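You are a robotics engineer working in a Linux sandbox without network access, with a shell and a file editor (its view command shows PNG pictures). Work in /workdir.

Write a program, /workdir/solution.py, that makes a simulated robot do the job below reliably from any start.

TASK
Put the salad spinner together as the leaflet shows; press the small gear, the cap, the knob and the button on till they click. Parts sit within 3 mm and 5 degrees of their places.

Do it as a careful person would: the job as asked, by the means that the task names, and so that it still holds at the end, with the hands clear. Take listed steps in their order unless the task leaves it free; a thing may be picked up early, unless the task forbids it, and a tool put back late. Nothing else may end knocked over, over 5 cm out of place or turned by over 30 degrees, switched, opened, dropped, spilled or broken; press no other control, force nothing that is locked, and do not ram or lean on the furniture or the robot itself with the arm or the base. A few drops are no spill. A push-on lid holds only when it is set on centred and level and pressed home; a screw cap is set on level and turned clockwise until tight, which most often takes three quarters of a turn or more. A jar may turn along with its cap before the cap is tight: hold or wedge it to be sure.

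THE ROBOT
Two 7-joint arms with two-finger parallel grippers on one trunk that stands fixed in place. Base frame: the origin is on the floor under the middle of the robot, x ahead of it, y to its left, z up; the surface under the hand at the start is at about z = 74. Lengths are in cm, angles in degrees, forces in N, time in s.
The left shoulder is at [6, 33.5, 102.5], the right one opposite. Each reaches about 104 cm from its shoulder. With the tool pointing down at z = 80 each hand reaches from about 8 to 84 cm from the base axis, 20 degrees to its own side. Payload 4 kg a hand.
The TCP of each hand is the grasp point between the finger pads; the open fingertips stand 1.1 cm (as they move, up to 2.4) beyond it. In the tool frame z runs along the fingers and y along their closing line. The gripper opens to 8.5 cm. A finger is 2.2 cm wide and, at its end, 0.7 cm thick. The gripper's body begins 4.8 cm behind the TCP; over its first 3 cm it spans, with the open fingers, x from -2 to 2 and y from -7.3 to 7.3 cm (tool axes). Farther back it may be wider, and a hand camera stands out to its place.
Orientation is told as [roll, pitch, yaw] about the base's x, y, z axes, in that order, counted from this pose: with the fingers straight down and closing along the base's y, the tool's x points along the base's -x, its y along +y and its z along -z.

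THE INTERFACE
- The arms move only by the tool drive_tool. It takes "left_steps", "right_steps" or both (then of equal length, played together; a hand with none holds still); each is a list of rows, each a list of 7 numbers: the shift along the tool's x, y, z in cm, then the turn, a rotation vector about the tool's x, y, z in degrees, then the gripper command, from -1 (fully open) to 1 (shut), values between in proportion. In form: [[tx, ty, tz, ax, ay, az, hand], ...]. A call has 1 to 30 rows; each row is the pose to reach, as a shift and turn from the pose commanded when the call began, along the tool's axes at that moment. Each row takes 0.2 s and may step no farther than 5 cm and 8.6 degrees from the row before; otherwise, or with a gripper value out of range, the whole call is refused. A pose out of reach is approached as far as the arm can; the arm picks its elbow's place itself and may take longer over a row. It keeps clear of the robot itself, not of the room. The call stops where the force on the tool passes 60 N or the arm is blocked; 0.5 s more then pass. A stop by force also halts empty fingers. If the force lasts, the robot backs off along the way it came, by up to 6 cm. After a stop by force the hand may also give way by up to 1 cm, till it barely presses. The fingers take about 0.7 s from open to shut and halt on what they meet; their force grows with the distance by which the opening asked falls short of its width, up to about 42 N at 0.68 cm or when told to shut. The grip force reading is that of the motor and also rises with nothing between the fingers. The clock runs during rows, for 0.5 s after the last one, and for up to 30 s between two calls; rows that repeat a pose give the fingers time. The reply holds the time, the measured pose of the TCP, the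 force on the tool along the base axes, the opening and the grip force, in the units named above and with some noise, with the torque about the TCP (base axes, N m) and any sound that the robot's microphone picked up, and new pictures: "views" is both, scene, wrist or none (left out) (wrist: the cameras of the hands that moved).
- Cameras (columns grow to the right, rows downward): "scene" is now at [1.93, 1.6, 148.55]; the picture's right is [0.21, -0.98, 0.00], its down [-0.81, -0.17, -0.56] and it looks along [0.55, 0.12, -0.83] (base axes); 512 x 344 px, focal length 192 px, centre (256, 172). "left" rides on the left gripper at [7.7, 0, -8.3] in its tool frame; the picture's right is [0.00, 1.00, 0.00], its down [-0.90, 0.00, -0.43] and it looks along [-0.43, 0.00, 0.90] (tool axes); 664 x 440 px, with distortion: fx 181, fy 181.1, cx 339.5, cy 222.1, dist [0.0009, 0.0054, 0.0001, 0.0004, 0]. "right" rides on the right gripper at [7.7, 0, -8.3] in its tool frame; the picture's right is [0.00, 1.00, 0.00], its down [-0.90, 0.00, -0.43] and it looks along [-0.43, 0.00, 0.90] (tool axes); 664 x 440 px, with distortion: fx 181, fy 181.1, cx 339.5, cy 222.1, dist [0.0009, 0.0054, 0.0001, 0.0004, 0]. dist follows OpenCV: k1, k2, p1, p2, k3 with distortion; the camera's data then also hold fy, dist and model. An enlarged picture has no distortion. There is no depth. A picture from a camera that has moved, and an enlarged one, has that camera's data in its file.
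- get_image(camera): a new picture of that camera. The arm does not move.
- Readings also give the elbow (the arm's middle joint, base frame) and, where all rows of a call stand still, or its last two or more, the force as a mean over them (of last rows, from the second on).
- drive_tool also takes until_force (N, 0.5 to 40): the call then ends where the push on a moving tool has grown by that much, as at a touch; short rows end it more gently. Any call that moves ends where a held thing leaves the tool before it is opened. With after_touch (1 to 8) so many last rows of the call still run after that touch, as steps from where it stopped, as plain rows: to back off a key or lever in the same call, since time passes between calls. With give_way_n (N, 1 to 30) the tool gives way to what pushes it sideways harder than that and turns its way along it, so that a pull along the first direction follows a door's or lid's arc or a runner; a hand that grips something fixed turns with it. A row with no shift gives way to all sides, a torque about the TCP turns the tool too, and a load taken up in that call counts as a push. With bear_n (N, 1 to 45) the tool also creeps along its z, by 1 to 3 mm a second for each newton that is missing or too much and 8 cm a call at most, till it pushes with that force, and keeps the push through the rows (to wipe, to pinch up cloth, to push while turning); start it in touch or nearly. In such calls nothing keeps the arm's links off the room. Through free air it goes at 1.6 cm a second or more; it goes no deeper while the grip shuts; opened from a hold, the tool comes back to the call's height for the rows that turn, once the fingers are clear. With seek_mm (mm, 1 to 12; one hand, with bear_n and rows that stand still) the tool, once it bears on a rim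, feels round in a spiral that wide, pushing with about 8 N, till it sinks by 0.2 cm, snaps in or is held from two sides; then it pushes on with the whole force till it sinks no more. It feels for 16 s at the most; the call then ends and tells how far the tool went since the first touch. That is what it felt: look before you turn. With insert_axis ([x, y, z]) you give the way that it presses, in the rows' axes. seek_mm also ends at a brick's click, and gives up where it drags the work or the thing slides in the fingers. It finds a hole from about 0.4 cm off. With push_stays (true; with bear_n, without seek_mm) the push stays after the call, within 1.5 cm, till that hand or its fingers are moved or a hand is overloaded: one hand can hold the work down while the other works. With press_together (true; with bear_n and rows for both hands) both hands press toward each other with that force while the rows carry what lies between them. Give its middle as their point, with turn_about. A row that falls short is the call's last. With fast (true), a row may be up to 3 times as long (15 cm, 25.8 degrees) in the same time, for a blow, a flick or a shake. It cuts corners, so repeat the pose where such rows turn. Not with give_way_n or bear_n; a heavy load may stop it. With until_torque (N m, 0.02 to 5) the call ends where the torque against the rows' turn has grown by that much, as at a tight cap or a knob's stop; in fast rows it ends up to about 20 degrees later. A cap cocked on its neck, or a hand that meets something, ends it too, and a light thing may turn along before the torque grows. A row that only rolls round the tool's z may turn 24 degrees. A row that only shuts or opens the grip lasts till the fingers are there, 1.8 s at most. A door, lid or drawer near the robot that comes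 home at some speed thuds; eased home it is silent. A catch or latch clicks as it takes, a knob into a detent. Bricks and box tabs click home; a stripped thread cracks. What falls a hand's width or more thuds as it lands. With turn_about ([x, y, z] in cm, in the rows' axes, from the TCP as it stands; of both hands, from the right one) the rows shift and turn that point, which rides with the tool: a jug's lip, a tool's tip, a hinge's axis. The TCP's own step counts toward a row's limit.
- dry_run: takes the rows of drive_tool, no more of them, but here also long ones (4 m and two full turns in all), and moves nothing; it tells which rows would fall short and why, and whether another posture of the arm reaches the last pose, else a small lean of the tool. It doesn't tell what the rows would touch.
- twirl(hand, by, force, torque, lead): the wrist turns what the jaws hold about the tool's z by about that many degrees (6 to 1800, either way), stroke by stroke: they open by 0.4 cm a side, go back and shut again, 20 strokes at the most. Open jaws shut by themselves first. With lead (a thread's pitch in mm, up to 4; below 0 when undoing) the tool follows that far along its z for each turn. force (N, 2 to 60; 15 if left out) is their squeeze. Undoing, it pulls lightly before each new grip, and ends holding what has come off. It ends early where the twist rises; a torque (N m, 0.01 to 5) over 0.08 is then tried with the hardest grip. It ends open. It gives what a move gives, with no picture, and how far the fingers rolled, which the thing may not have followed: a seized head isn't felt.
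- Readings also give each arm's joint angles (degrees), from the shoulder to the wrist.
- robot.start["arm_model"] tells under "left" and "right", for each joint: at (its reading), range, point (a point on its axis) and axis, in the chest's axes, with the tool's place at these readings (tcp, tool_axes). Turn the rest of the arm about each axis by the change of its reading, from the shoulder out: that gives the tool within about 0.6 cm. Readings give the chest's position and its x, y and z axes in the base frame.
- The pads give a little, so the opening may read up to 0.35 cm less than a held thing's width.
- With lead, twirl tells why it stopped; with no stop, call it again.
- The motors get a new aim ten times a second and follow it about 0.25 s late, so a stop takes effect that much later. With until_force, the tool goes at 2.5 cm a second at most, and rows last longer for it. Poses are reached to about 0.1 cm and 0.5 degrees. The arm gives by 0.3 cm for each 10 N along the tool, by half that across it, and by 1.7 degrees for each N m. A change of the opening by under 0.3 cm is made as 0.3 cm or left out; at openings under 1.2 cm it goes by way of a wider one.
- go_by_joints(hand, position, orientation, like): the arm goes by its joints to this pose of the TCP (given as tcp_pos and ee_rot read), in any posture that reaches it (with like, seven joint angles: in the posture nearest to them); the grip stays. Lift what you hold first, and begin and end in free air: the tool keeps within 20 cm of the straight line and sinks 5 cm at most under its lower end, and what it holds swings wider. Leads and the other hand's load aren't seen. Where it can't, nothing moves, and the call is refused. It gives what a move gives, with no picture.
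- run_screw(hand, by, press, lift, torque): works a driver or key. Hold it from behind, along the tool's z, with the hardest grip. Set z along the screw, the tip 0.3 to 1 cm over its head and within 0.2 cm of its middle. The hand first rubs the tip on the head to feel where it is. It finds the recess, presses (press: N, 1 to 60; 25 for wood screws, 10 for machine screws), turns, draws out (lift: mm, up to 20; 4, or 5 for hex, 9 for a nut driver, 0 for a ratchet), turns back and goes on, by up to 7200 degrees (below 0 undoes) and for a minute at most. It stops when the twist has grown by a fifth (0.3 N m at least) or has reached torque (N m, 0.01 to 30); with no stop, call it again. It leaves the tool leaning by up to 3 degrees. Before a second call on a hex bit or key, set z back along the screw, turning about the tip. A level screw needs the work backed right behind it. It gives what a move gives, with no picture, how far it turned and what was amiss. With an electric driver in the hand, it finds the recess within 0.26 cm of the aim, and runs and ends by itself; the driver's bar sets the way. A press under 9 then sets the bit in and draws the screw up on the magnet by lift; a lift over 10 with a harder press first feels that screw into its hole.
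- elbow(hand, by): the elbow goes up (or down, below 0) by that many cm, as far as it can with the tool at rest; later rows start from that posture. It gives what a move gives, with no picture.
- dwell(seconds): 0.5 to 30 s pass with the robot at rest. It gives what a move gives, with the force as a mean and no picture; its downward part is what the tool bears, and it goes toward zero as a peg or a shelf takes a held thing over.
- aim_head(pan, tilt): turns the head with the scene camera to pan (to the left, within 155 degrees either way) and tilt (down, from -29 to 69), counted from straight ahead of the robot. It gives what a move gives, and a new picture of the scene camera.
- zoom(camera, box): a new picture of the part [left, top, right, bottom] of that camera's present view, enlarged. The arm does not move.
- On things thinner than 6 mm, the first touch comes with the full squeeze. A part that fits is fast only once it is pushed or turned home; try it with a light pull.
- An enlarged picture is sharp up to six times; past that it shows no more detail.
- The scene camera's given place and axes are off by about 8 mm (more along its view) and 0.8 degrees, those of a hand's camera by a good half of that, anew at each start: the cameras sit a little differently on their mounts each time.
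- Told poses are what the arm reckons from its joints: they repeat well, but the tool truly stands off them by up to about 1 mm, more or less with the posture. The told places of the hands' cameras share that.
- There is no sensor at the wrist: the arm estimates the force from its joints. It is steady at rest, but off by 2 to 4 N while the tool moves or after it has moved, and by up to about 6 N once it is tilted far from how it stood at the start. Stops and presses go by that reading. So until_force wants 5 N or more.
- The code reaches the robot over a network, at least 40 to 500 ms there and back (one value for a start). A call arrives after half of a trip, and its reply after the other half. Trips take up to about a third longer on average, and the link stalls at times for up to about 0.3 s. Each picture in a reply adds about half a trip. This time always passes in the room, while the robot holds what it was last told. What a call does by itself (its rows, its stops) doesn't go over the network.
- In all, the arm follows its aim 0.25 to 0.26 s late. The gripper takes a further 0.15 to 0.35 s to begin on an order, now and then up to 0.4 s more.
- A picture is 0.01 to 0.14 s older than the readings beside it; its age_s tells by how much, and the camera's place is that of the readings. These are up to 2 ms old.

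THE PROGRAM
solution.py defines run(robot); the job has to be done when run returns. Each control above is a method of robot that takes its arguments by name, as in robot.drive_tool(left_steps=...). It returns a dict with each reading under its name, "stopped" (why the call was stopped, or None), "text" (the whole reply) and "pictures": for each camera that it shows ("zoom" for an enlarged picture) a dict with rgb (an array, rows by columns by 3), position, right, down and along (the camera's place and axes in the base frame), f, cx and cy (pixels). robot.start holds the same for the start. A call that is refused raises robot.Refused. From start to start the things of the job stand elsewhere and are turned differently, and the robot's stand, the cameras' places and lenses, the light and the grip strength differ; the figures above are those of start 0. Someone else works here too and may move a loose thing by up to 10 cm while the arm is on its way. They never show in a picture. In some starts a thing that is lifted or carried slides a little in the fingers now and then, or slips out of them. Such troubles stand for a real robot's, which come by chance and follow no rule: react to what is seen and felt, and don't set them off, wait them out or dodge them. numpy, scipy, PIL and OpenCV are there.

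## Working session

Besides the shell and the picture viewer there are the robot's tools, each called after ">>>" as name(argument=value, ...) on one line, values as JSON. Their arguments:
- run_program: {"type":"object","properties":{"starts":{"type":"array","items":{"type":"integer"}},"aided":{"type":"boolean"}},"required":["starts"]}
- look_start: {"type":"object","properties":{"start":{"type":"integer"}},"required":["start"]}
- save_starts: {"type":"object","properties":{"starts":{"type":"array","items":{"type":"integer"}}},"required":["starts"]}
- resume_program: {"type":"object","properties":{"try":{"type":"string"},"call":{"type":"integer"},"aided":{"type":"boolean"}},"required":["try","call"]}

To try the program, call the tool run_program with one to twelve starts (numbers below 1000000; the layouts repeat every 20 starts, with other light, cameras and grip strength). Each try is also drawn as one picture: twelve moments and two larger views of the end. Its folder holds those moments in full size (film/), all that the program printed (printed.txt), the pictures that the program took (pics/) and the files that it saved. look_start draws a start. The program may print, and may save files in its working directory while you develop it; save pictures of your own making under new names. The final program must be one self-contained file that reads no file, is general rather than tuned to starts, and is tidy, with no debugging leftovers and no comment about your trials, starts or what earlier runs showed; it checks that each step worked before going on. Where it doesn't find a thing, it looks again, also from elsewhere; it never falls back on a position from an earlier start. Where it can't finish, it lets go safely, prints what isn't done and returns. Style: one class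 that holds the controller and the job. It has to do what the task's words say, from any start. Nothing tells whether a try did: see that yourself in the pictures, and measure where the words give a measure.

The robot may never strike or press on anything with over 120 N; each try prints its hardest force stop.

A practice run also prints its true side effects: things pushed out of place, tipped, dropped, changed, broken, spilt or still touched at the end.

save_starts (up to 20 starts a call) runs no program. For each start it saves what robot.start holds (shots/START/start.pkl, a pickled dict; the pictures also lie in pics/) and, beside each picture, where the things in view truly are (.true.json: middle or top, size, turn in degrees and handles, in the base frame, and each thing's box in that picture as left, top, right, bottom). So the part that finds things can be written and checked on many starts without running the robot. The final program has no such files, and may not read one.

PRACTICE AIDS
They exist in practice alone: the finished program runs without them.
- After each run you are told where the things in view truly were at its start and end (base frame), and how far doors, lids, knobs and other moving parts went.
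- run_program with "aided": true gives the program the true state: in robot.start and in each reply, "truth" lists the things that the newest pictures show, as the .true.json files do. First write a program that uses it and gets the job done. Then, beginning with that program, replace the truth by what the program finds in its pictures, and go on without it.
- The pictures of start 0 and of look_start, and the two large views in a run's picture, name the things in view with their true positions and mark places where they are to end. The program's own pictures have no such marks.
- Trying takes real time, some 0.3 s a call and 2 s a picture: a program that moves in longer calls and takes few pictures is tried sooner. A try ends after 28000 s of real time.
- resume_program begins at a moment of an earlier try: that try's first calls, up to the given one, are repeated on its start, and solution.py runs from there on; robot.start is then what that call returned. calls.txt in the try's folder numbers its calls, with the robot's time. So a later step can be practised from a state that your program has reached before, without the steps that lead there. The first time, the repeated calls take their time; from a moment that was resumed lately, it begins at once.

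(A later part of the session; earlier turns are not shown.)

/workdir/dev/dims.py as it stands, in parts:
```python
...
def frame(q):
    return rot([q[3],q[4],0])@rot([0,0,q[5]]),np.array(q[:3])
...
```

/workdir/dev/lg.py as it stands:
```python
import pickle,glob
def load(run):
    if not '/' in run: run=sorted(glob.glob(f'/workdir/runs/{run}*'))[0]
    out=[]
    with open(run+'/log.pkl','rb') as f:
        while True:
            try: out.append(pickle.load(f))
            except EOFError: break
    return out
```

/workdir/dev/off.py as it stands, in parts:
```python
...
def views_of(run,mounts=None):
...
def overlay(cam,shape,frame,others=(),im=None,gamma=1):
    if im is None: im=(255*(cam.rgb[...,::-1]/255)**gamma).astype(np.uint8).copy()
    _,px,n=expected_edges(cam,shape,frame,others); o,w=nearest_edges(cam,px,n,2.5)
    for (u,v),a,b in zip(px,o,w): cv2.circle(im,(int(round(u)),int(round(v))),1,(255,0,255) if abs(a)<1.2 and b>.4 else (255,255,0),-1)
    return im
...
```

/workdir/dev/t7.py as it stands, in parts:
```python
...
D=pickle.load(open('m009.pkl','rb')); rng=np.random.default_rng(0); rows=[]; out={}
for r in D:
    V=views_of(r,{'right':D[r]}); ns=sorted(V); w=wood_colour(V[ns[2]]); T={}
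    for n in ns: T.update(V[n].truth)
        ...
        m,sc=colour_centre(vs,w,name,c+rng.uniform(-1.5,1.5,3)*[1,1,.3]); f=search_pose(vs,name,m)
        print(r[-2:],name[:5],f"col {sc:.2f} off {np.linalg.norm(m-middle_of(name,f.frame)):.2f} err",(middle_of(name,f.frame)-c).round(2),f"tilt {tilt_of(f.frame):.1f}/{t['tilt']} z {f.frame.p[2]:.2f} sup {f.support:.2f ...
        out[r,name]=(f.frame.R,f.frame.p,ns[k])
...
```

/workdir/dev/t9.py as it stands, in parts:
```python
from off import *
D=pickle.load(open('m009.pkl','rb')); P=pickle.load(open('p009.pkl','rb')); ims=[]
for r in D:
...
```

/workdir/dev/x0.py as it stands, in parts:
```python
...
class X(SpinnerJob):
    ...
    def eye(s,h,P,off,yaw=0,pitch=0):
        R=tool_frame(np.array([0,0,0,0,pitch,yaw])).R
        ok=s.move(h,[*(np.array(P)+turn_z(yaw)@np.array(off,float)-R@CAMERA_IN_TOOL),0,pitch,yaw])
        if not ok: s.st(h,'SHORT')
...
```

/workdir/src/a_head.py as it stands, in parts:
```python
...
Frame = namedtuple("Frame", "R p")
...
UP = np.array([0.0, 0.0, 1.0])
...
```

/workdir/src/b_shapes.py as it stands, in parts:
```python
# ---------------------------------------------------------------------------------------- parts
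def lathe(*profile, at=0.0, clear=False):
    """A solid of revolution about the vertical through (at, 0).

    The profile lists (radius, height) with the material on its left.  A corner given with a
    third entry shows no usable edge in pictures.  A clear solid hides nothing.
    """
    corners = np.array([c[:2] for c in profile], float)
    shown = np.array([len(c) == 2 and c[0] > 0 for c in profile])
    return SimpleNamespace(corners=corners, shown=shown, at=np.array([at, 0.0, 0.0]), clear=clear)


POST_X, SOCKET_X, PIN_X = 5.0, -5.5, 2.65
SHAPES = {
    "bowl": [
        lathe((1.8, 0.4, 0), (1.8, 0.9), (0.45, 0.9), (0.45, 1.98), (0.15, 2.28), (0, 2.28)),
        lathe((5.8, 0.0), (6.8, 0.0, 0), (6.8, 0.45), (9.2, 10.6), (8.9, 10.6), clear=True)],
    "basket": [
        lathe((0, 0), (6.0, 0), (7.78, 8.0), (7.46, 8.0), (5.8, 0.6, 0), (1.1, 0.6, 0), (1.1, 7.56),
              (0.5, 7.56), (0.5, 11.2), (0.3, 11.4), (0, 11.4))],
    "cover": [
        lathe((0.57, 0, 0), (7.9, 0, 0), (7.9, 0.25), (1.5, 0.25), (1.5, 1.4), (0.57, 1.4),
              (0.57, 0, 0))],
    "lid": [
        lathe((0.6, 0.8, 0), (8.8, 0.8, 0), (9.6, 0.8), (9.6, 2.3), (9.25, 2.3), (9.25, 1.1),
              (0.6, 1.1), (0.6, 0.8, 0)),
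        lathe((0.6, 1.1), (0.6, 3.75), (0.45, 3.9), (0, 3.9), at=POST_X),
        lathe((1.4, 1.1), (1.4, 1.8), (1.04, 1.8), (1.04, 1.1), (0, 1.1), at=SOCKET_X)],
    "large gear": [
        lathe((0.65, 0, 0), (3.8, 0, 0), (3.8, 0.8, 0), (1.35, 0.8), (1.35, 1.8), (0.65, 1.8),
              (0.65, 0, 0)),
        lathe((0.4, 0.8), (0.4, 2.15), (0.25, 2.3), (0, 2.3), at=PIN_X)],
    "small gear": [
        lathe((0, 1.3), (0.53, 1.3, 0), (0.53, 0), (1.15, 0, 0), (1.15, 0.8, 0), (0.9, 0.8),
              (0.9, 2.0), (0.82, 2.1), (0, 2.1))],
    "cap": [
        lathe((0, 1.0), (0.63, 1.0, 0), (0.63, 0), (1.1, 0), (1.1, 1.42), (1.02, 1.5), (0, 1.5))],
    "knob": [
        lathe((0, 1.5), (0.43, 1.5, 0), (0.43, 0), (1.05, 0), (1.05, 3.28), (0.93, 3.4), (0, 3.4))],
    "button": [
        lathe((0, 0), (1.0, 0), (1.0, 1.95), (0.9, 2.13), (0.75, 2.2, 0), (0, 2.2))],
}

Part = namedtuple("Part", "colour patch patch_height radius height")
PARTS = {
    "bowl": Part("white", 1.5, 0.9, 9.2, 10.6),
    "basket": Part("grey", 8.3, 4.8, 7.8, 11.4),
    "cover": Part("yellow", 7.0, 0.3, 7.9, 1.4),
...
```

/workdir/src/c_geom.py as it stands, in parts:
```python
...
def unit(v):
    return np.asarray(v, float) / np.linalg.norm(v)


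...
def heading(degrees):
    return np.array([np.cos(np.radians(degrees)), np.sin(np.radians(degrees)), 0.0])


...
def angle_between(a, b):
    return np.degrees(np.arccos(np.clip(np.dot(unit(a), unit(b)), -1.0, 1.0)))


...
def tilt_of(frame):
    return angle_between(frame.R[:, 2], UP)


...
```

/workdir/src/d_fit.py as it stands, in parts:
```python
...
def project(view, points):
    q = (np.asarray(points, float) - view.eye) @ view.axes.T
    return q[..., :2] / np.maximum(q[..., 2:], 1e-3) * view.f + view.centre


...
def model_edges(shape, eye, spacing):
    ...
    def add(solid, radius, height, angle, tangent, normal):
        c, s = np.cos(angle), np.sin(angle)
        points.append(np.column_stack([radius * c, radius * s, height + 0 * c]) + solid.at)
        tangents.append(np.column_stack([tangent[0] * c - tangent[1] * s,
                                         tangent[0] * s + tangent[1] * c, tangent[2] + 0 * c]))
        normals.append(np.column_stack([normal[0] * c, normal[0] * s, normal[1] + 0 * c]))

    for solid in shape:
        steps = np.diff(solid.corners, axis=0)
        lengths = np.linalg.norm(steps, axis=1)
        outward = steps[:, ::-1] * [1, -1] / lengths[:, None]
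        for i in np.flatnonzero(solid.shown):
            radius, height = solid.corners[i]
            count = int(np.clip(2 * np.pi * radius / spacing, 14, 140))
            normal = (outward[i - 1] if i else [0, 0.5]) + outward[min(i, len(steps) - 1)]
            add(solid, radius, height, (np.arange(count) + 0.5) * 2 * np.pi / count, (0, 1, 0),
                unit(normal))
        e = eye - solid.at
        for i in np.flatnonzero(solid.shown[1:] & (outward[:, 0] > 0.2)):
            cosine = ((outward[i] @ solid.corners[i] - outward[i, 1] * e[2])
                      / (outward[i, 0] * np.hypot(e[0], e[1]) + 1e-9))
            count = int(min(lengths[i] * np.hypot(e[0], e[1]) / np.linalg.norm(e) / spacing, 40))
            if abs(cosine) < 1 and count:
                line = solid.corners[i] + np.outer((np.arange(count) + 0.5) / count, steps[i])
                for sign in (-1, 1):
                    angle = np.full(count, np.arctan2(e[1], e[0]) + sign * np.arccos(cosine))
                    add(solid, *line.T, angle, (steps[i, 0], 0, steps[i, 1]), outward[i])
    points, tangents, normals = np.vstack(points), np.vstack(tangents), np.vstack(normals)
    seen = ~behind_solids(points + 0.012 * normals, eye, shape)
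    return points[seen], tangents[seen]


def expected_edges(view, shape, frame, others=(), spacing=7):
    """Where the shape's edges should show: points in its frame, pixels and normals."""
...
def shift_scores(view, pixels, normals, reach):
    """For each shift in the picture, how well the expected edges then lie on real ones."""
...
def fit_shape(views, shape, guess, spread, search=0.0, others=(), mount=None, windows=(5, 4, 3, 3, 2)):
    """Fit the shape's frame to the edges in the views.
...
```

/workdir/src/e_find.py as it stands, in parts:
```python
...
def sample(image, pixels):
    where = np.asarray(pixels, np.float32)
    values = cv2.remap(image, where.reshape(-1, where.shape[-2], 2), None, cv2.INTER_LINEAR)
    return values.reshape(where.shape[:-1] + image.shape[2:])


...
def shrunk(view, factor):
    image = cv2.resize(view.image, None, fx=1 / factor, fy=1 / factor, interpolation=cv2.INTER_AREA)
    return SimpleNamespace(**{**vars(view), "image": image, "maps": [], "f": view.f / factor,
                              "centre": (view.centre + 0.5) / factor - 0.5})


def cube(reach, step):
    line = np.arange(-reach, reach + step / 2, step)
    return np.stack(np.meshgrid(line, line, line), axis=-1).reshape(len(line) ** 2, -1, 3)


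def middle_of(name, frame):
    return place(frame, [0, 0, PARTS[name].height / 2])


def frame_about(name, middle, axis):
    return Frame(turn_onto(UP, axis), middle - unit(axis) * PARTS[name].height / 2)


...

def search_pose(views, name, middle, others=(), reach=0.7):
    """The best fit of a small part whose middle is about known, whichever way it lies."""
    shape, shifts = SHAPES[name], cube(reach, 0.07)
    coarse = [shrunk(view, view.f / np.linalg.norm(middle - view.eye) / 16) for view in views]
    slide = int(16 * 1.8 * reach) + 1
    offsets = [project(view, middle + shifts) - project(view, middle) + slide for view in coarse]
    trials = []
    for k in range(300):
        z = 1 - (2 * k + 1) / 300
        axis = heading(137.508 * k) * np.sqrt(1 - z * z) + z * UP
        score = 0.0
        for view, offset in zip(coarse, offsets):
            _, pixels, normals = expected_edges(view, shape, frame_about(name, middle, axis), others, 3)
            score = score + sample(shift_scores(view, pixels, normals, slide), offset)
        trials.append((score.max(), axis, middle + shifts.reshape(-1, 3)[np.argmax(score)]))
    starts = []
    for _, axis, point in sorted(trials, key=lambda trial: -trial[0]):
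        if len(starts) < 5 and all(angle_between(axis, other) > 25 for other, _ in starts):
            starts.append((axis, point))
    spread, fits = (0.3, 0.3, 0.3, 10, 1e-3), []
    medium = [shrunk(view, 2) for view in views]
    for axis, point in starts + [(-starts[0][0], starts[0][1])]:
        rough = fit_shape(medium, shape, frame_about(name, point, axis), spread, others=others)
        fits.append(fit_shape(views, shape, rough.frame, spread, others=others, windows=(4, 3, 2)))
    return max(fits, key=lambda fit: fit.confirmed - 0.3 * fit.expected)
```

View /workdir/pics/m.png

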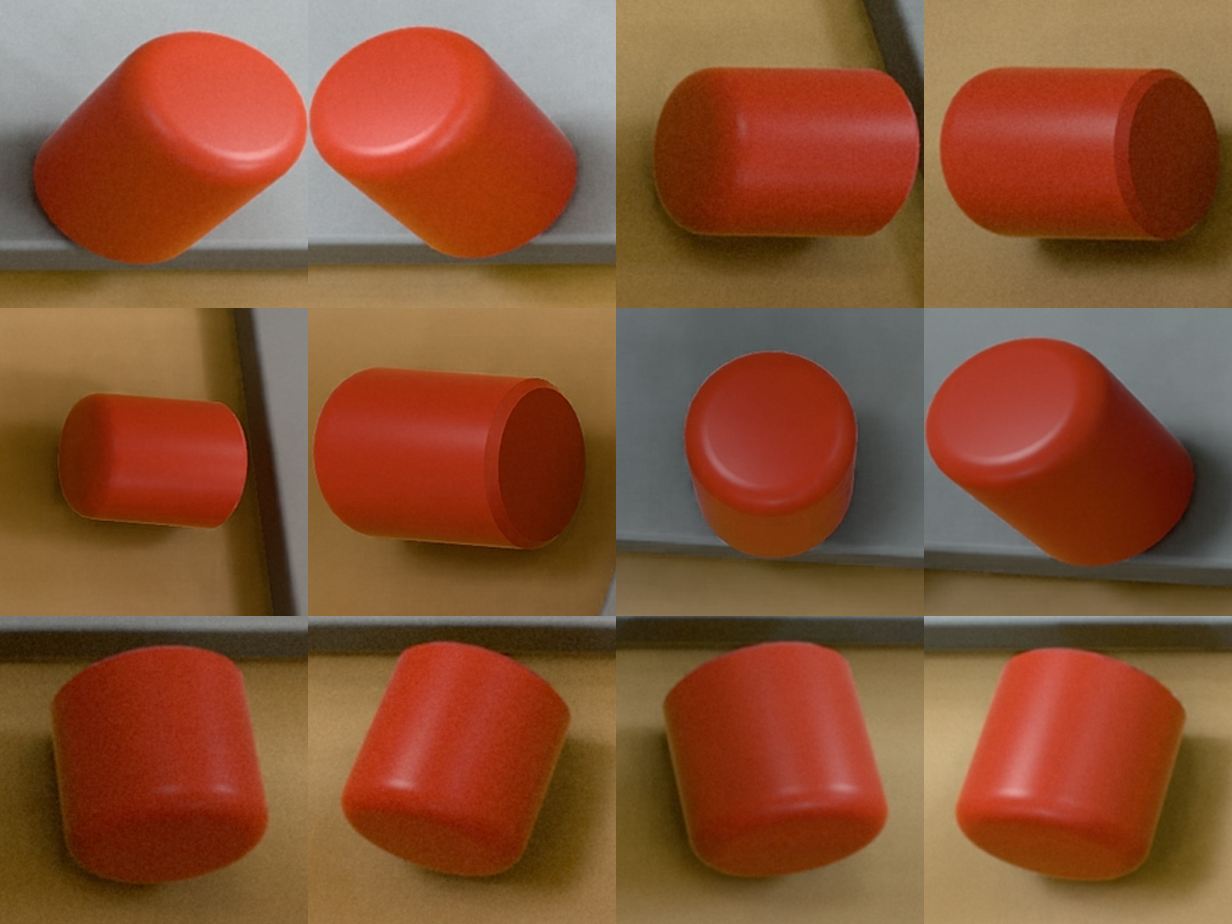

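```bash
cd /workdir; python3 - <<'E'
import re
p='src/b_shapes.py'; s=open(p).read()
s=s.replace('''def lathe(*profile, at=0.0, clear=False):
    """A solid of revolution about the vertical through (at, 0).

    The profile lists (radius, height) with the material on its left.  A corner given with a
    third entry shows no usable edge in pictures.  A clear solid hides nothing.
    """
    corners = np.array([c[:2] for c in profile], float)
    shown = np.array([len(c) == 2 and c[0] > 0 for c in profile])
    return SimpleNamespace(corners=corners, shown=shown, at=np.array([at, 0.0, 0.0]), clear=clear)
''','''BLANK, ROUND, SHARP = range(3)


def lathe(*profile, at=0.0, clear=False):
    """A solid of revolution about the vertical through (at, 0).

    The profile lists (radius, height) with the material on its left.  A ROUND corner shows only
    as an outline, a BLANK one gives no usable edge.  A clear solid hides nothing.
    """
    kinds = np.array([(*corner, SHARP)[2] if corner[0] else BLANK for corner in profile])
    return SimpleNamespace(corners=np.array([corner[:2] for corner in profile], float), kinds=kinds,
                           at=np.array([at, 0.0, 0.0]), clear=clear)
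''')
a=s.index('SHAPES = {'); b=s.index('Part = namedtuple')
s=s[:a]+'''SHAPES = {
    "bowl": [
        lathe((1.8, 0.4, BLANK), (1.8, 0.9), (0.45, 0.9), (0.45, 1.98), (0.15, 2.28), (0, 2.28)),
        lathe((5.8, 0), (6.8, 0, BLANK), (6.8, 0.45), (9.2, 10.6), (8.9, 10.6), clear=True)],
    "basket": [
        lathe((0, 0), (6.0, 0), (7.78, 8.0), (7.46, 8.0), (5.8, 0.6, BLANK), (1.1, 0.6, BLANK),
              (1.1, 7.56), (0.5, 7.56), (0.5, 11.2), (0.3, 11.4), (0, 11.4))],
    "cover": [
        lathe((0.57, 0, BLANK), (7.9, 0, BLANK), (7.9, 0.25), (1.5, 0.25), (1.5, 1.4), (0.57, 1.4),
              (0.57, 0, BLANK))],
    "lid": [
        lathe((0.6, 0.8, BLANK), (8.8, 0.8, BLANK), (9.6, 0.8), (9.6, 2.3), (9.25, 2.3),
              (9.25, 1.1), (0.6, 1.1), (0.6, 0.8, BLANK)),
        lathe((0.6, 1.1), (0.6, 3.75), (0.45, 3.9), (0, 3.9), at=POST_X),
        lathe((1.4, 1.1), (1.4, 1.8), (1.04, 1.8), (1.04, 1.1), (0, 1.1), at=SOCKET_X)],
    "large gear": [
        lathe((0.65, 0, BLANK), (3.8, 0, BLANK), (3.8, 0.8, BLANK), (1.35, 0.8), (1.35, 1.8),
              (0.65, 1.8), (0.65, 0, BLANK)),
        lathe((0.4, 0.8), (0.4, 2.15), (0.25, 2.3), (0, 2.3), at=PIN_X)],
    "small gear": [
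        lathe((0, 1.3), (0.565, 1.3, BLANK), (0.565, 0), (1.15, 0, BLANK), (1.15, 0.8, BLANK),
              (0.91, 0.8), (0.91, 2.0), (0, 2.1))],
    "cap": [
        lathe((0, 1.0), (0.645, 1.0, BLANK), (0.645, 0.1), (0.745, 0), (1.1, 0), (1.1, 1.41),
              (0, 1.5))],
    "knob": [
        lathe((0, 1.5), (0.43, 1.5, BLANK), (0.43, 0.1), (0.53, 0), (1.05, 0), (1.05, 3.31),
              (0, 3.4))],
    "button": [
        lathe((0, 0), (0.88, 0), (1.0, 0.15), (1.0, 1.95, ROUND), (0.93, 2.08, ROUND),
              (0.78, 2.15, ROUND), (0, 2.2))],
}

'''+s[b:]
open(p,'w').write(s)
p='src/d_fit.py'; s=open(p).read()
a=s.index('        for i in np.flatnonzero(solid.shown):'); b=s.index('            cosine = ((outward')
s=s[:a]+'''        e = eye - solid.at
        for i in np.flatnonzero(solid.kinds):
            radius, height = solid.corners[i]
            count = int(np.clip(2 * np.pi * radius / spacing, 14, 140))
            angle = (np.arange(count) + 0.5) * 2 * np.pi / count
            before, after = outward[i - 1] if i else [0, 0.5], outward[min(i, len(steps) - 1)]
            if solid.kinds[i] == ROUND:
                way = np.column_stack([e[0] * np.cos(angle) + e[1] * np.sin(angle) - radius,
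                                       np.full(count, e[2] - height)])
                angle = angle[(way @ before) * (way @ after) < 0]
            add(solid, radius, height, angle, (0, 1, 0), unit(before + after))
        for i in np.flatnonzero((solid.kinds[1:] != BLANK) & (outward[:, 0] > 0.2)):
'''+s[b:]
open(p,'w').write(s)
E
cd dev; cat > t8.py <<'E'
from off import *
D=pickle.load(open('m009.pkl','rb')); P=pickle.load(open('p009.pkl','rb'))
VV={r:views_of(r,{'right':D[r]}) for r in D}
def get(s,name,top):
    r=[k for k in D if k.endswith(str(s))][0]; R,p,n=P[r,name]; V=VV[r]; ns=sorted(V); f=Frame(R,p)
    if R[:,2]@top<0: f=frame_about(name,middle_of(name,f),-R[:,2])
    return [V[n],V[ns[ns.index(n)+1]]],f
def opt(name,mk,x0,S):
    def ev(x,upd=False):
        sh=mk(*x); tot=0
        for i,(vs,f) in enumerate(S):
            ft=fit_shape(vs,sh,f,(.2,.2,.2,5,1e-3),windows=(8,6,4,3) if upd else (3,2)); tot+=ft.confirmed-.3*ft.expected
            if upd: S[i]=(vs,ft.frame); print('   ',f"{ft.support:.2f} t{tilt_of(ft.frame):.1f} z{ft.frame.p[2]:.2f}",end='')
        if upd: print()
        return tot
    x=np.array(x0,float); ev(x,True)
    for step in (.03,.03,.015):
        for i in range(len(x)):
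            c=[x+np.eye(len(x))[i]*step*k for k in (-2,-1,0,1,2)]; sc=[ev(y) for y in c]; x=c[int(np.argmax(sc))]
        print(name,x.round(3),ev(x,True))
    return mk(*x),S
res={}
res['button']=opt('button',lambda r,c,cz,h1,r2,h2,r3,h3:[lathe((0,0),(r-c,0),(r,cz),(r,h1,ROUND),(r2,h2,ROUND),(r3,h3,ROUND),(0,2.2))],[1,.12,.15,1.95,.93,2.08,.78,2.15],[get(24,'button',UP),get(27,'button',[0,1,0]),get(28,'button',UP),get(30,'button',[0,1,0]),get(33,'button',UP),get(34,'button',[-1,0,0]),get(36,'button',[-1,0,0])])
rows=[]
for name,(sh,S) in res.items():
    for vs,f in S[:6]:
        for v in vs:
            im=overlay(v,sh,f,gamma=.7); u,w=project(v,middle_of(name,f)).astype(int); rows.append(np.pad(im,((200,200),(200,200),(0,0)))[w+90:w+310,u+90:u+310][::-1,::-1])
cv2.imwrite('/workdir/pics/m.png',cv2.resize(np.vstack([np.hstack(rows[i:i+4]) for i in (0,4,8)]),None,fx=1.3,fy=1.3))
E
python3 t8.py
```

```text
    0.38 t0.5 z74.54    0.55 t95.4 z75.13    0.56 t0.2 z74.58    0.51 t84.1 z74.90    0.76 t0.7 z74.59    0.50 t90.5 z75.07    0.50 t89.9 z75.05
    0.40 t0.4 z74.55    0.53 t95.9 z75.09    0.66 t0.7 z74.60    0.55 t86.5 z74.86    0.87 t0.1 z74.54    0.66 t90.1 z74.99    0.67 t89.9 z74.97
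button [1.   0.12 0.09 1.95 0.96 2.11 0.72 2.21] 419.3870482447016
    0.31 t0.9 z74.58    0.61 t95.7 z75.11    0.93 t0.1 z74.61    0.57 t86.2 z74.88    0.95 t0.2 z74.60    0.75 t90.6 z75.02    0.75 t90.4 z74.98
button [1.   0.12 0.09 1.95 0.93 2.11 0.78 2.21] 485.77402413189753
    0.31 t0.7 z74.59    0.62 t95.7 z75.10    0.92 t0.2 z74.63    0.60 t85.7 z74.86    0.95 t0.3 z74.62    0.72 t91.1 z75.01    0.73 t90.9 z74.98
button [1.    0.105 0.105 1.95  0.93  2.11  0.81  2.21 ] 484.54737880479246
```

View /workdir/pics/m.png

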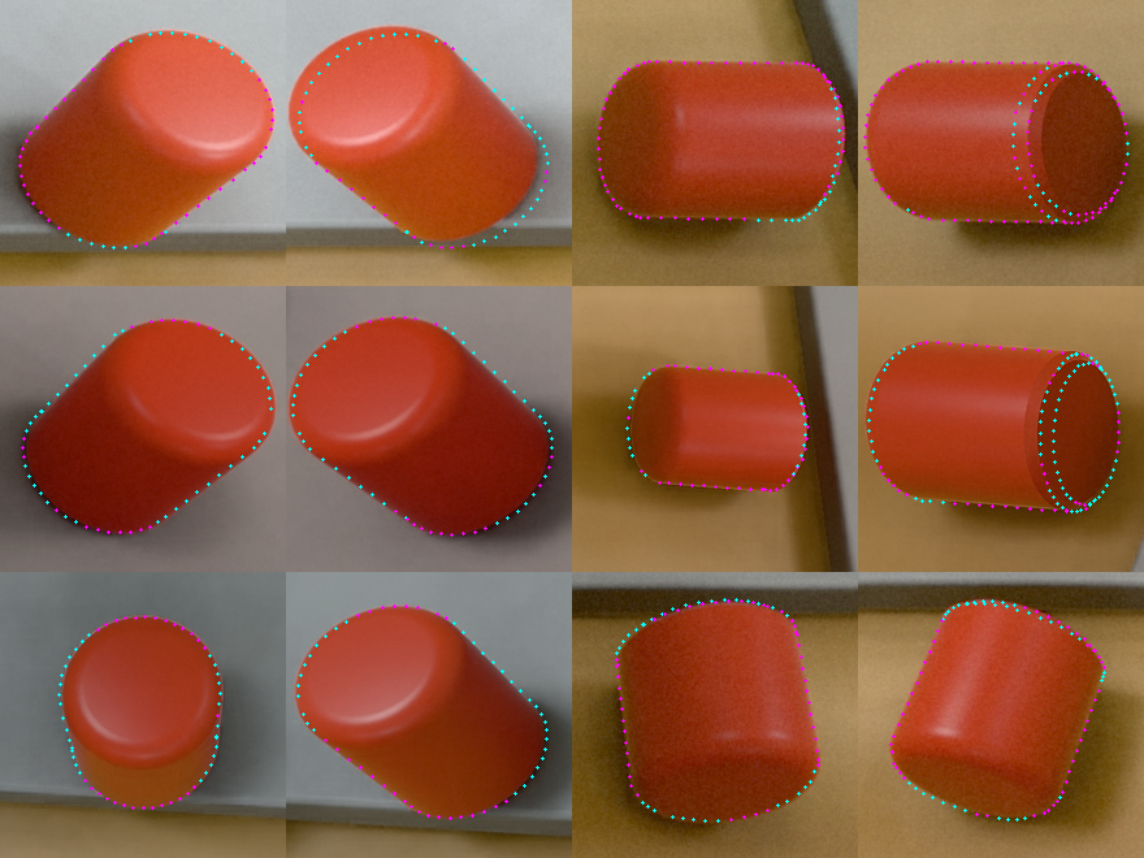

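```bash
cd /workdir/dev; python3 - <<'E'
s=open('t8.py').read()
s=s.replace("ft=fit_shape(vs,sh,f,(.2,.2,.2,5,1e-3),windows=(8,6,4,3) if upd else (3,2))","ft=fit_shape(vs,sh,f,(.3,.3,.3,10,1e-3),search=.3 if upd else 0,windows=(14,12,10,8,6,5,4,3,2) if upd else (4,3,2))")
s=s.replace("S[i]=(vs,ft.frame); print('   ',f\"{ft.support:.2f} t{tilt_of(ft.frame):.1f} z{ft.frame.p[2]:.2f}\",end='')","S[i]=(vs,ft.frame); C[i]=ft.cameras; print('  ',f\"{ft.support:.2f} t{tilt_of(ft.frame):.1f} z{ft.frame.p[2]:.2f} s{ft.strain:.2f}\",end='')")
s=s.replace("res={}","res={}; C={}").replace("for vs,f in S[:6]:\n        for v in vs:","for i,(vs,f) in enumerate(S[:6]):\n        for v in C[i]:")
open('t8.py','w').write(s)
E
python3 t8.py
```

```text
   0.71 t0.7 z74.73 s0.03   0.61 t89.2 z75.00 s0.02   0.65 t0.9 z74.73 s0.03   0.64 t89.2 z75.01 s0.02   0.74 t0.6 z74.66 s0.01   0.49 t90.8 z75.04 s0.02   0.50 t90.2 z75.02 s0.03
   0.91 t0.2 z74.63 s0.06   0.75 t90.7 z74.96 s0.02   0.91 t0.1 z74.62 s0.06   0.78 t90.6 z74.96 s0.03   0.96 t0.3 z74.62 s0.04   0.74 t90.8 z75.00 s0.02   0.73 t90.7 z74.97 s0.03
button [1.   0.09 0.09 1.92 0.93 2.11 0.84 2.18] 570.4770544882582
   0.92 t0.2 z74.62 s0.07   0.80 t91.3 z75.00 s0.01   0.92 t0.1 z74.62 s0.06   0.82 t91.3 z75.00 s0.02   0.95 t0.1 z74.61 s0.04   0.75 t90.4 z75.01 s0.02   0.75 t90.3 z74.98 s0.03
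button [1.   0.12 0.09 1.95 0.93 2.11 0.84 2.18] 590.3165895489497
   0.94 t0.2 z74.64 s0.05   0.77 t90.8 z74.97 s0.02   0.92 t0.1 z74.64 s0.05   0.82 t90.8 z74.98 s0.02   0.95 t0.2 z74.62 s0.03   0.74 t90.9 z75.02 s0.02   0.73 t90.6 z74.99 s0.03
button [1.    0.105 0.105 1.95  0.93  2.11  0.84  2.18 ] 599.090053473192
```

View /workdir/pics/m.png

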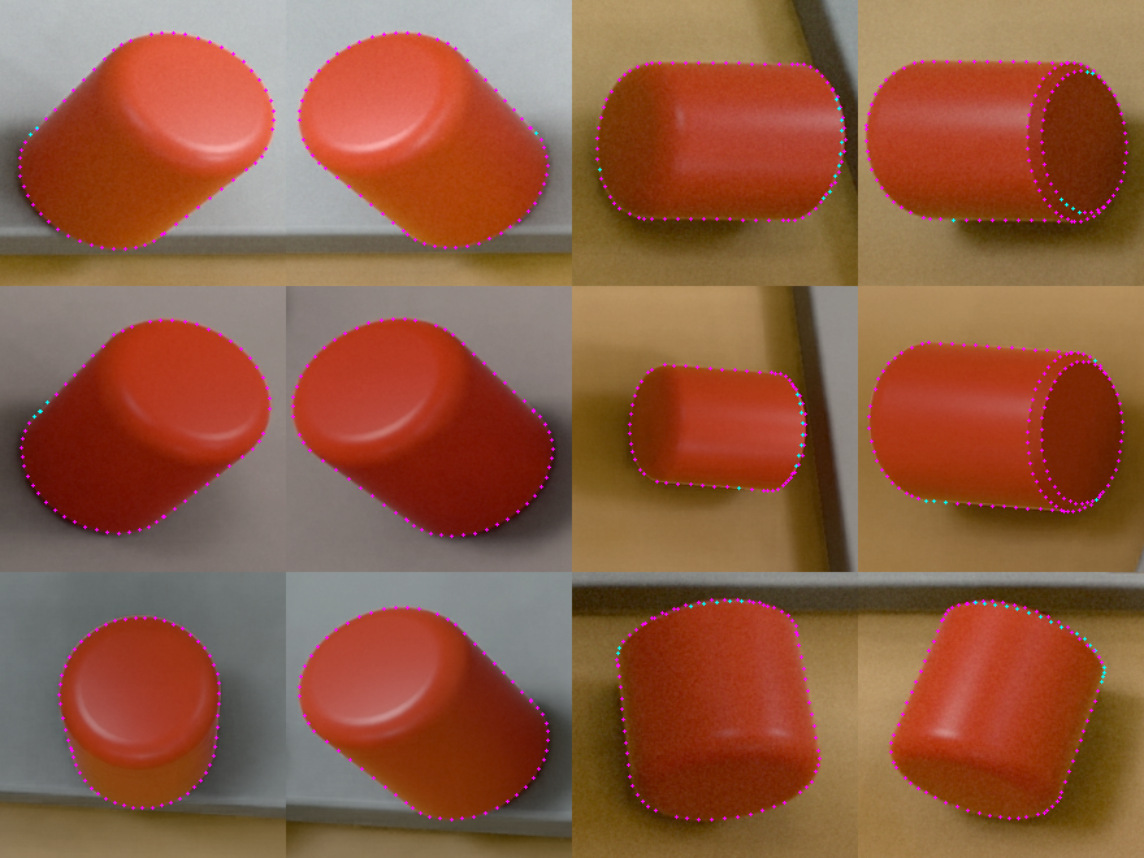

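```bash
cd /workdir; python3 - <<'E'
p='src/b_shapes.py'; s=open(p).read()
s=s.replace('''        lathe((0, 0), (0.88, 0), (1.0, 0.15), (1.0, 1.95, ROUND), (0.93, 2.08, ROUND),
              (0.78, 2.15, ROUND), (0, 2.2))],''','''        lathe((0, 0), (0.9, 0), (1.0, 0.1), (1.0, 1.95, ROUND), (0.93, 2.11, ROUND),
              (0.84, 2.18, ROUND), (0, 2.2))],''')
open(p,'w').write(s)
p='src/e_find.py'; s=open(p).read()
a=s.index('def search_pose')
s=s[:a]+'''def merit(fit):
    return fit.confirmed - 0.35 * fit.expected


def refine(views, name, guess, others=()):
    """Fit a small part from a rough guess, first in pictures of half the size."""
    shape, spread = SHAPES[name], (0.3, 0.3, 0.3, 10, 1e-3)
    rough = fit_shape([shrunk(view, 2) for view in views], shape, guess, spread, others=others,
                      windows=(7, 6, 5, 4, 3))
    return fit_shape(views, shape, rough.frame, spread, others=others, windows=(7, 5, 4, 3, 2))


def either_end(views, name, guess, others=()):
    """The better fit of the part as guessed and end for end, with its lead over the other."""
    turned = frame_about(name, middle_of(name, guess), -guess.R[:, 2])
    worse, better = sorted((refine(views, name, f, others) for f in (guess, turned)), key=merit)
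    better.lead = (merit(better) - merit(worse)) / max(better.expected, 1)
    return better


def search_pose(views, name, middle, others=(), reach=1.0):
    """The best fit of a small part whose middle is about known, whichever way it lies."""
    shape, shifts = SHAPES[name], cube(reach, 0.08)
    coarse = [shrunk(view, view.f / np.linalg.norm(middle - view.eye) / 16) for view in views]
    slide = int(16 * 1.8 * reach) + 1
    offsets = [project(view, middle + shifts) - project(view, middle) + slide for view in coarse]
    trials = []
    for k in range(300):
        z = 1 - (2 * k + 1) / 300
        axis = heading(137.508 * k) * np.sqrt(1 - z * z) + z * UP
        score = 0.0
        for view, offset in zip(coarse, offsets):
            _, pixels, normals = expected_edges(view, shape, frame_about(name, middle, axis), others, 3)
            score = score + sample(shift_scores(view, pixels, normals, slide), offset)
        trials.append((score.max(), axis, middle + shifts.reshape(-1, 3)[np.argmax(score)]))
    starts = []
    for _, axis, point in sorted(trials, key=lambda trial: -trial[0]):
        if len(starts) < 8 and all(angle_between(axis, other.R[:, 2]) > 22 for other in starts):
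            starts.append(frame_about(name, point, axis))
    best = max((refine(views, name, start, others) for start in starts), key=merit)
    return either_end(views, name, best.frame, others)
'''
open(p,'w').write(s)
s=open('dev/t7.py').read()
s=s.replace('''{time.time()-t0:.1f}s")''','''lead {f.lead:.2f} {time.time()-t0:.1f}s")''').replace("for r in D:","for r in D:\n    if r.endswith('31'): continue")
open('dev/t7.py','w').write(s)
E
cd dev; python3 t7.py
```

```text
24 small col 0.58 off 0.83 err [-0.16  0.03  0.11] tilt 22.6/22 z 74.54 sup 0.58 80/138 lead 0.23 0.9s
24 cap col 0.98 off 0.17 err [-0.17 -0.01  0.07] tilt 179.8/180 z 75.52 sup 0.78 253/320 lead 0.24 1.1s
24 knob col 0.84 off 0.40 err [-0.18  0.05  0.02] tilt 90.8/90 z 75.05 sup 0.61 192/285 lead 0.06 1.2s
24 butto col 0.94 off 0.10 err [-0.15 -0.   -0.07] tilt 0.2/0 z 74.63 sup 0.93 114/122 lead 0.10 1.2s
27 small col 0.93 off 0.97 err [-0.09  0.03  0.05] tilt 21.0/22 z 74.47 sup 0.48 72/137 lead 0.27 0.9s
27 cap col 0.89 off 0.20 err [ 0.05 -0.08 -0.16] tilt 3.6/0 z 74.50 sup 0.65 124/184 lead 0.18 1.1s
27 knob col 0.92 off 0.22 err [-0.06 -0.01 -0.  ] tilt 90.1/90 z 75.00 sup 0.81 229/278 lead 0.13 1.2s
27 butto col 0.95 off 0.23 err [-0.01  0.03 -0.05] tilt 90.7/90 z 74.97 sup 0.77 165/201 lead 0.15 1.2s
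28 small col 0.66 off 0.67 err [ 0.08 -0.09 -0.03] tilt 98.5/99 z 75.22 sup 0.53 75/114 lead 0.42 0.9s
28 cap col 0.79 off 0.20 err [ 0.07 -0.08 -0.  ] tilt 3.4/0 z 74.65 sup 0.57 105/176 lead 0.22 1.1s
28 knob col 0.79 off 1.15 err [ 0.03 -0.14  0.05] tilt 90.8/90 z 75.77 sup 0.58 189/277 lead 0.10 1.1s
28 butto col 0.96 off 0.05 err [ 0.08 -0.08 -0.07] tilt 0.1/0 z 74.63 sup 0.92 114/123 lead 0.17 1.2s
30 small col 0.68 off 0.63 err [-0.05  0.07 -0.02] tilt 99.1/99 z 75.25 sup 0.63 102/152 lead 0.26 0.9s
30 cap col 0.90 off 0.30 err [ 0.12  0.11 -0.02] tilt 3.5/0 z 74.63 sup 0.54 101/170 lead 0.19 1.1s
30 knob col 0.93 off 0.25 err [-0.    0.06  0.01] tilt 111.6/111 z 76.14 sup 0.64 138/214 lead 0.00 1.1s
30 butto col 0.97 off 0.35 err [ 0.09  0.03 -0.05] tilt 90.8/90 z 74.97 sup 0.82 165/191 lead 0.19 1.1s
33 small col 0.71 off 0.76 err [-0.12  0.07  0.13] tilt 2.1/0 z 74.78 sup 0.59 76/114 lead 0.33 0.9s
33 cap col 0.77 off 0.33 err [ 0.01  0.17 -0.17] tilt 4.0/0 z 74.48 sup 0.61 114/172 lead 0.15 1.2s
33 knob col 0.87 off 0.42 err [ 0.11  0.14 -0.13] tilt 1.9/0 z 74.57 sup 0.60 117/191 lead 0.13 1.1s
33 butto col 0.91 off 0.13 err [-0.    0.07 -0.08] tilt 0.2/0 z 74.62 sup 0.95 114/119 lead 0.02 1.2s
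34 small col 0.79 off 0.91 err [-0.05  0.11  0.08] tilt 1.5/0 z 74.73 sup 0.55 72/125 lead 0.28 0.9s
34 cap col 0.96 off 0.08 err [-0.02  0.07 -0.02] tilt 22.2/22 z 74.38 sup 0.37 69/155 lead 0.13 1.1s
34 knob col 0.82 off 0.39 err [-0.04  0.12  0.04] tilt 90.1/90 z 75.74 sup 0.65 177/241 lead 0.08 1.1s
34 butto col 0.99 off 0.13 err [-0.03  0.1  -0.01] tilt 90.9/90 z 75.01 sup 0.75 129/168 lead 0.02 1.1s
36 small col 0.68 off 0.95 err [ 0.08 -0.    0.11] tilt 1.4/0 z 74.76 sup 0.57 76/124 lead 0.34 0.9s
36 cap col 0.96 off 0.16 err [ 0.07 -0.03 -0.03] tilt 21.3/25 z 74.37 sup 0.34 68/174 lead 0.14 1.1s
36 knob col 0.70 off 0.55 err [ 0.07 -0.02  0.02] tilt 90.3/90 z 75.03 sup 0.56 170/240 lead 0.08 1.1s
36 butto col 0.97 off 0.20 err [ 0.11  0.02 -0.03] tilt 90.8/90 z 74.99 sup 0.74 123/166 lead 0.04 1.1s
```

View /workdir/pics/m.png

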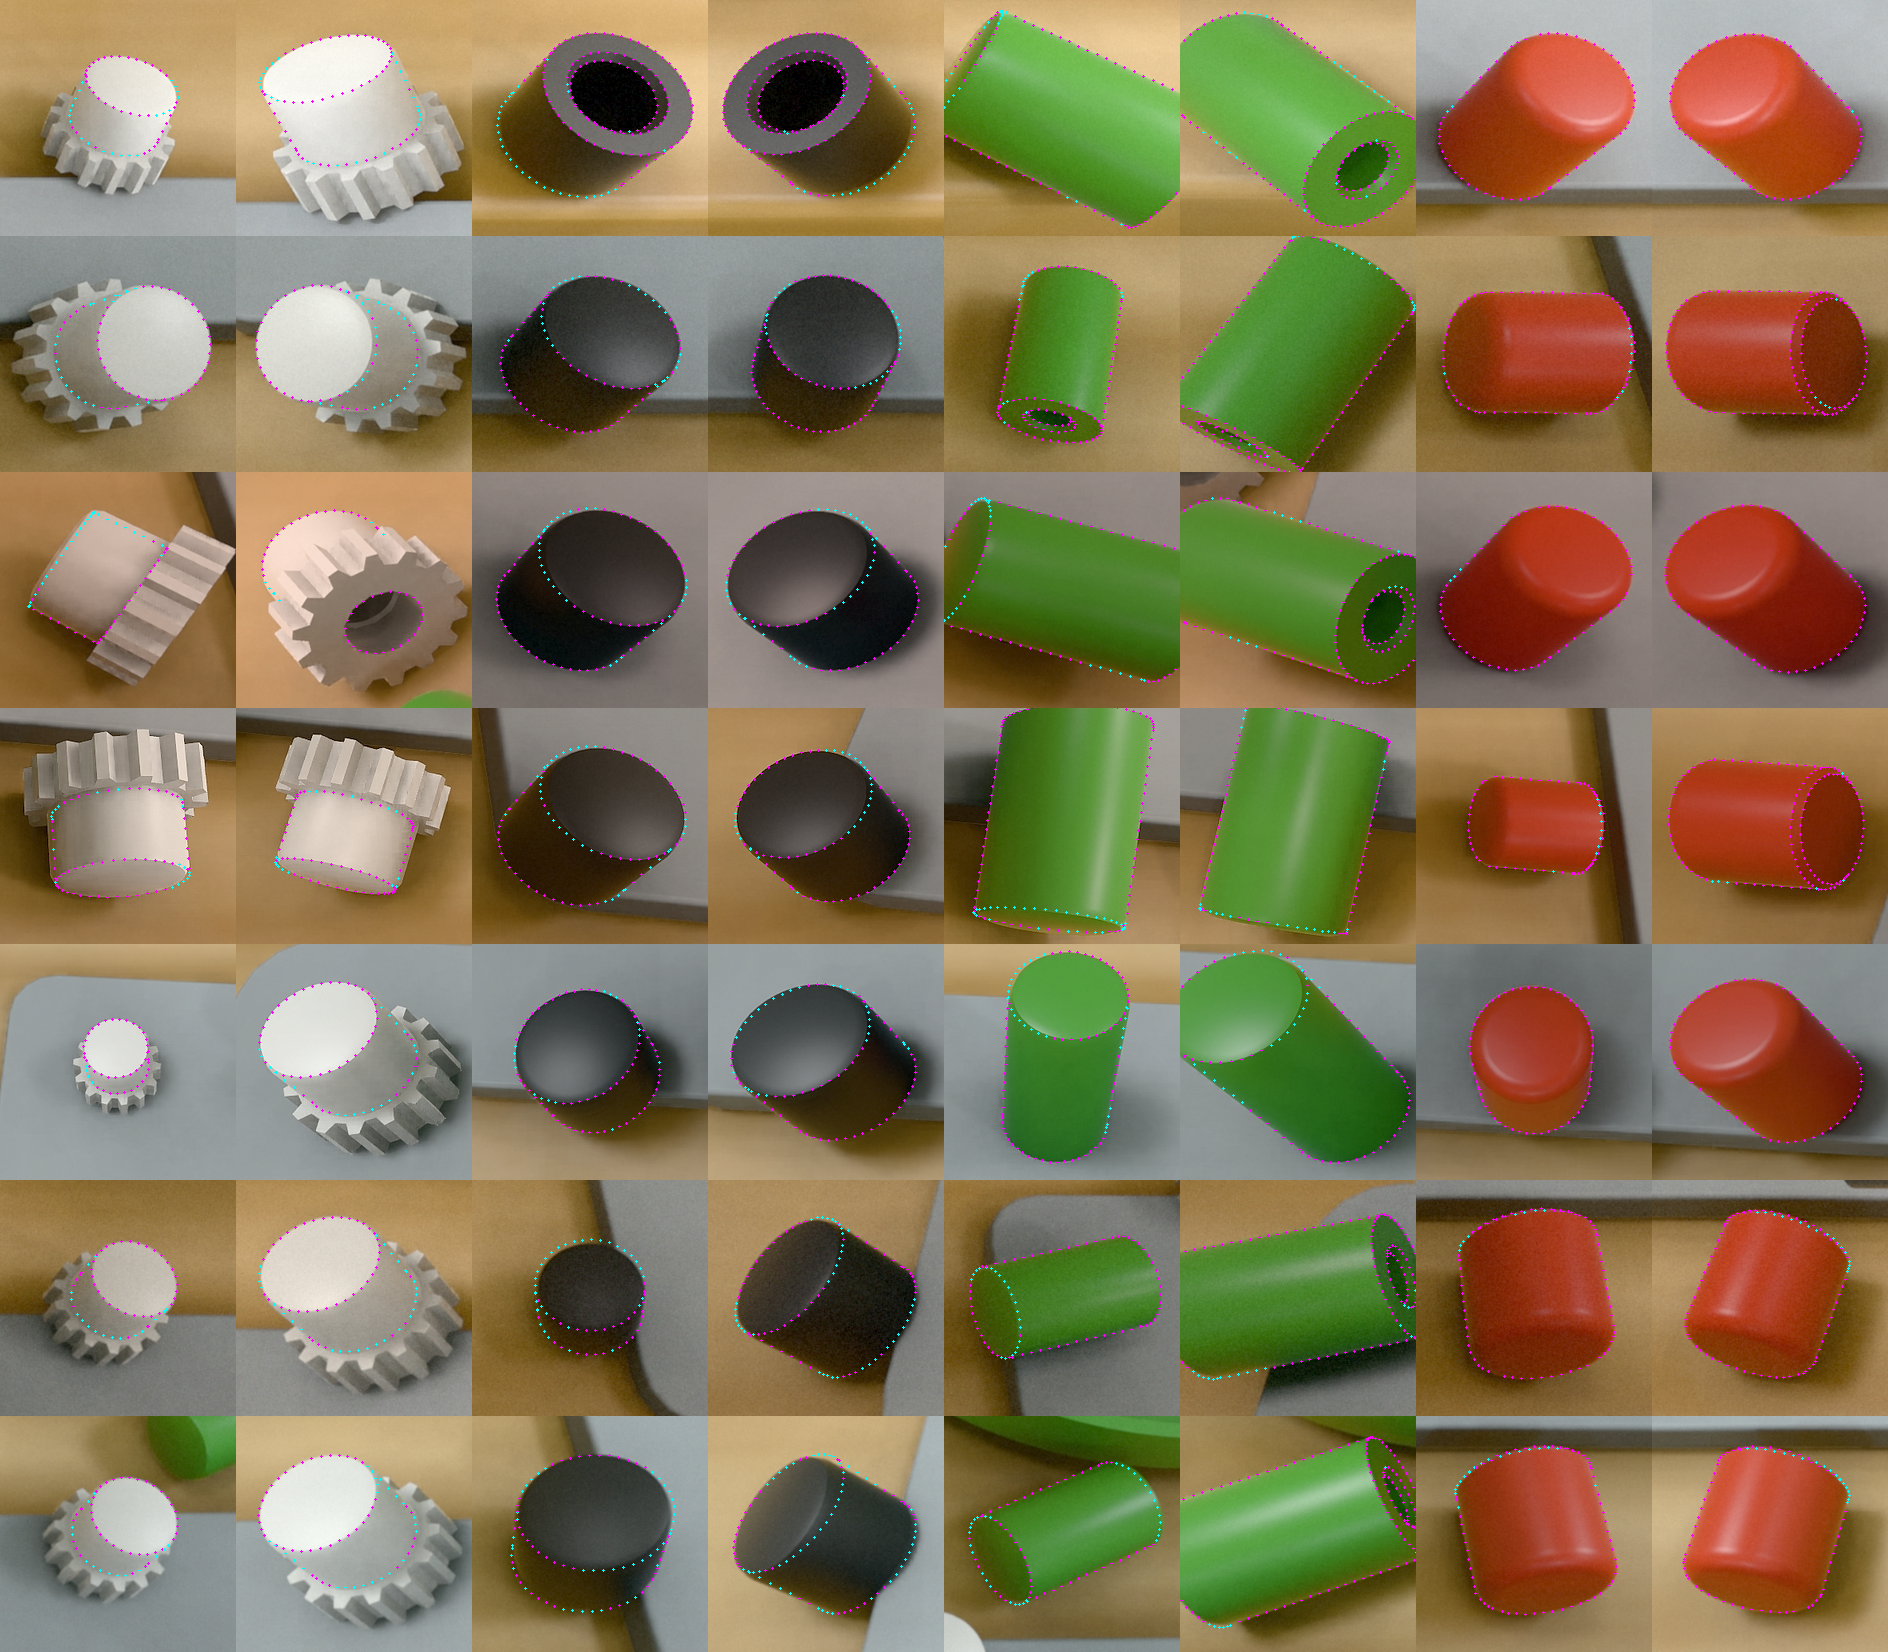

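```bash
cd /workdir/dev; cat > t8.py <<'E'
from off import *
D=pickle.load(open('m009.pkl','rb')); P=pickle.load(open('p009.pkl','rb'))
VV={r:views_of(r,{'right':D[r]}) for r in D if not r.endswith('31')}
def get(s,name):
    r=[k for k in D if k.endswith(str(s))][0]; R,p,n=P[r,name]; V=VV[r]; ns=sorted(V); f=Frame(R,p)
    return [V[n],V[ns[ns.index(n)+1]]],f
def opt(name,mk,x0):
    S=[get(s,name) for s in (24,27,28,30,33,34,36)]; C={}
    def ev(x,upd=False,pr=False):
        sh=mk(*x); tot=0
        for i,(vs,f) in enumerate(S):
            ft=fit_shape(vs,sh,f,(.3,.3,.3,10,1e-3),windows=(10,8,6,4,3,2) if upd else (6,4,3,2)); tot+=merit(ft)
            if upd: S[i]=(vs,ft.frame); C[i]=ft.cameras
            if pr: print('  ',f"{ft.support:.2f} t{tilt_of(ft.frame):.1f} z{ft.frame.p[2]:.2f}",end='')
        if pr: print()
        return tot
    x=np.array(x0,float); ev(x,True)
    for step in (.04,.03,.015):
        for i in range(len(x)):
            c=[x+np.eye(len(x))[i]*step*k for k in (-2,-1,0,1,2)]; sc=[ev(y) for y in c]; x=c[int(np.argmax(sc))]
        ev(x,True)
    print(name,x.round(3),ev(x,True,True))
    return mk(*x),S,C
res={}
res['cap']=opt('cap',lambda r,h,r2,h2,rc,c:[lathe((0,1),(rc-c,1,BLANK),(rc-c,c),(rc,0),(r,0),(r,h,ROUND),(r2,h2),(0,1.5))],[1.1,1.3,1.0,1.48,.745,.1])
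res['knob']=opt('knob',lambda r,h,r2,h2,rc,c:[lathe((0,1),(rc-c,1,BLANK),(rc-c,c),(rc,0),(r,0),(r,h,ROUND),(r2,h2),(0,3.4))],[1.05,3.2,.97,3.38,.53,.1])
res['small gear']=opt('small gear',lambda r,h,r2,h2,t:[lathe((0,1.3),(.565,1.3,BLANK),(.565,0),(1.15,0,BLANK),(1.15,t,BLANK),(r,t),(r,h,ROUND),(r2,h2),(0,2.1))],[.9,1.95,.85,2.08,.8])
rows=[]
for name,(sh,S,C) in res.items():
    row=[]
    for i in (0,2,6):
        f=S[i][1]
        for v in C[i]:
            im=overlay(v,sh,f,gamma=.7); u,w=project(v,middle_of(name,f)).astype(int); row.append(np.pad(im,((200,200),(200,200),(0,0)))[w+80:w+320,u+80:u+320][::-1,::-1])
    rows.append(np.hstack(row))
cv2.imwrite('/workdir/pics/m.png',cv2.resize(np.vstack(rows),None,fx=1.1,fy=1.1))
E
time python3 t8.py
```

```text
   0.87 t179.9 z75.51   0.87 t0.1 z74.67   0.89 t0.2 z74.69   0.88 t0.1 z74.68   0.86 t0.2 z74.70   0.67 t21.5 z74.35   0.76 t25.0 z74.42
cap [1.1   1.295 1.04  1.44  0.745 0.1  ] 707.0419935578732
   0.81 t89.9 z75.04   0.85 t89.9 z75.01   0.84 t89.9 z75.77   0.84 t110.8 z76.11   0.84 t0.1 z74.73   0.83 t89.7 z75.75   0.84 t90.1 z75.04
knob [1.05  3.18  0.985 3.34  0.545 0.1  ] 857.6562346069747
   0.81 t21.4 z74.44   0.74 t22.4 z74.46   0.84 t98.8 z75.22   0.71 t98.5 z75.18   0.81 t0.3 z74.71   0.74 t0.5 z74.70   0.76 t0.5 z74.73
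small gear [0.955 1.945 0.89  2.04  0.8  ] 467.61721210178075
real	0m32.371s
user	0m30.654s
sys	0m0.729s
```

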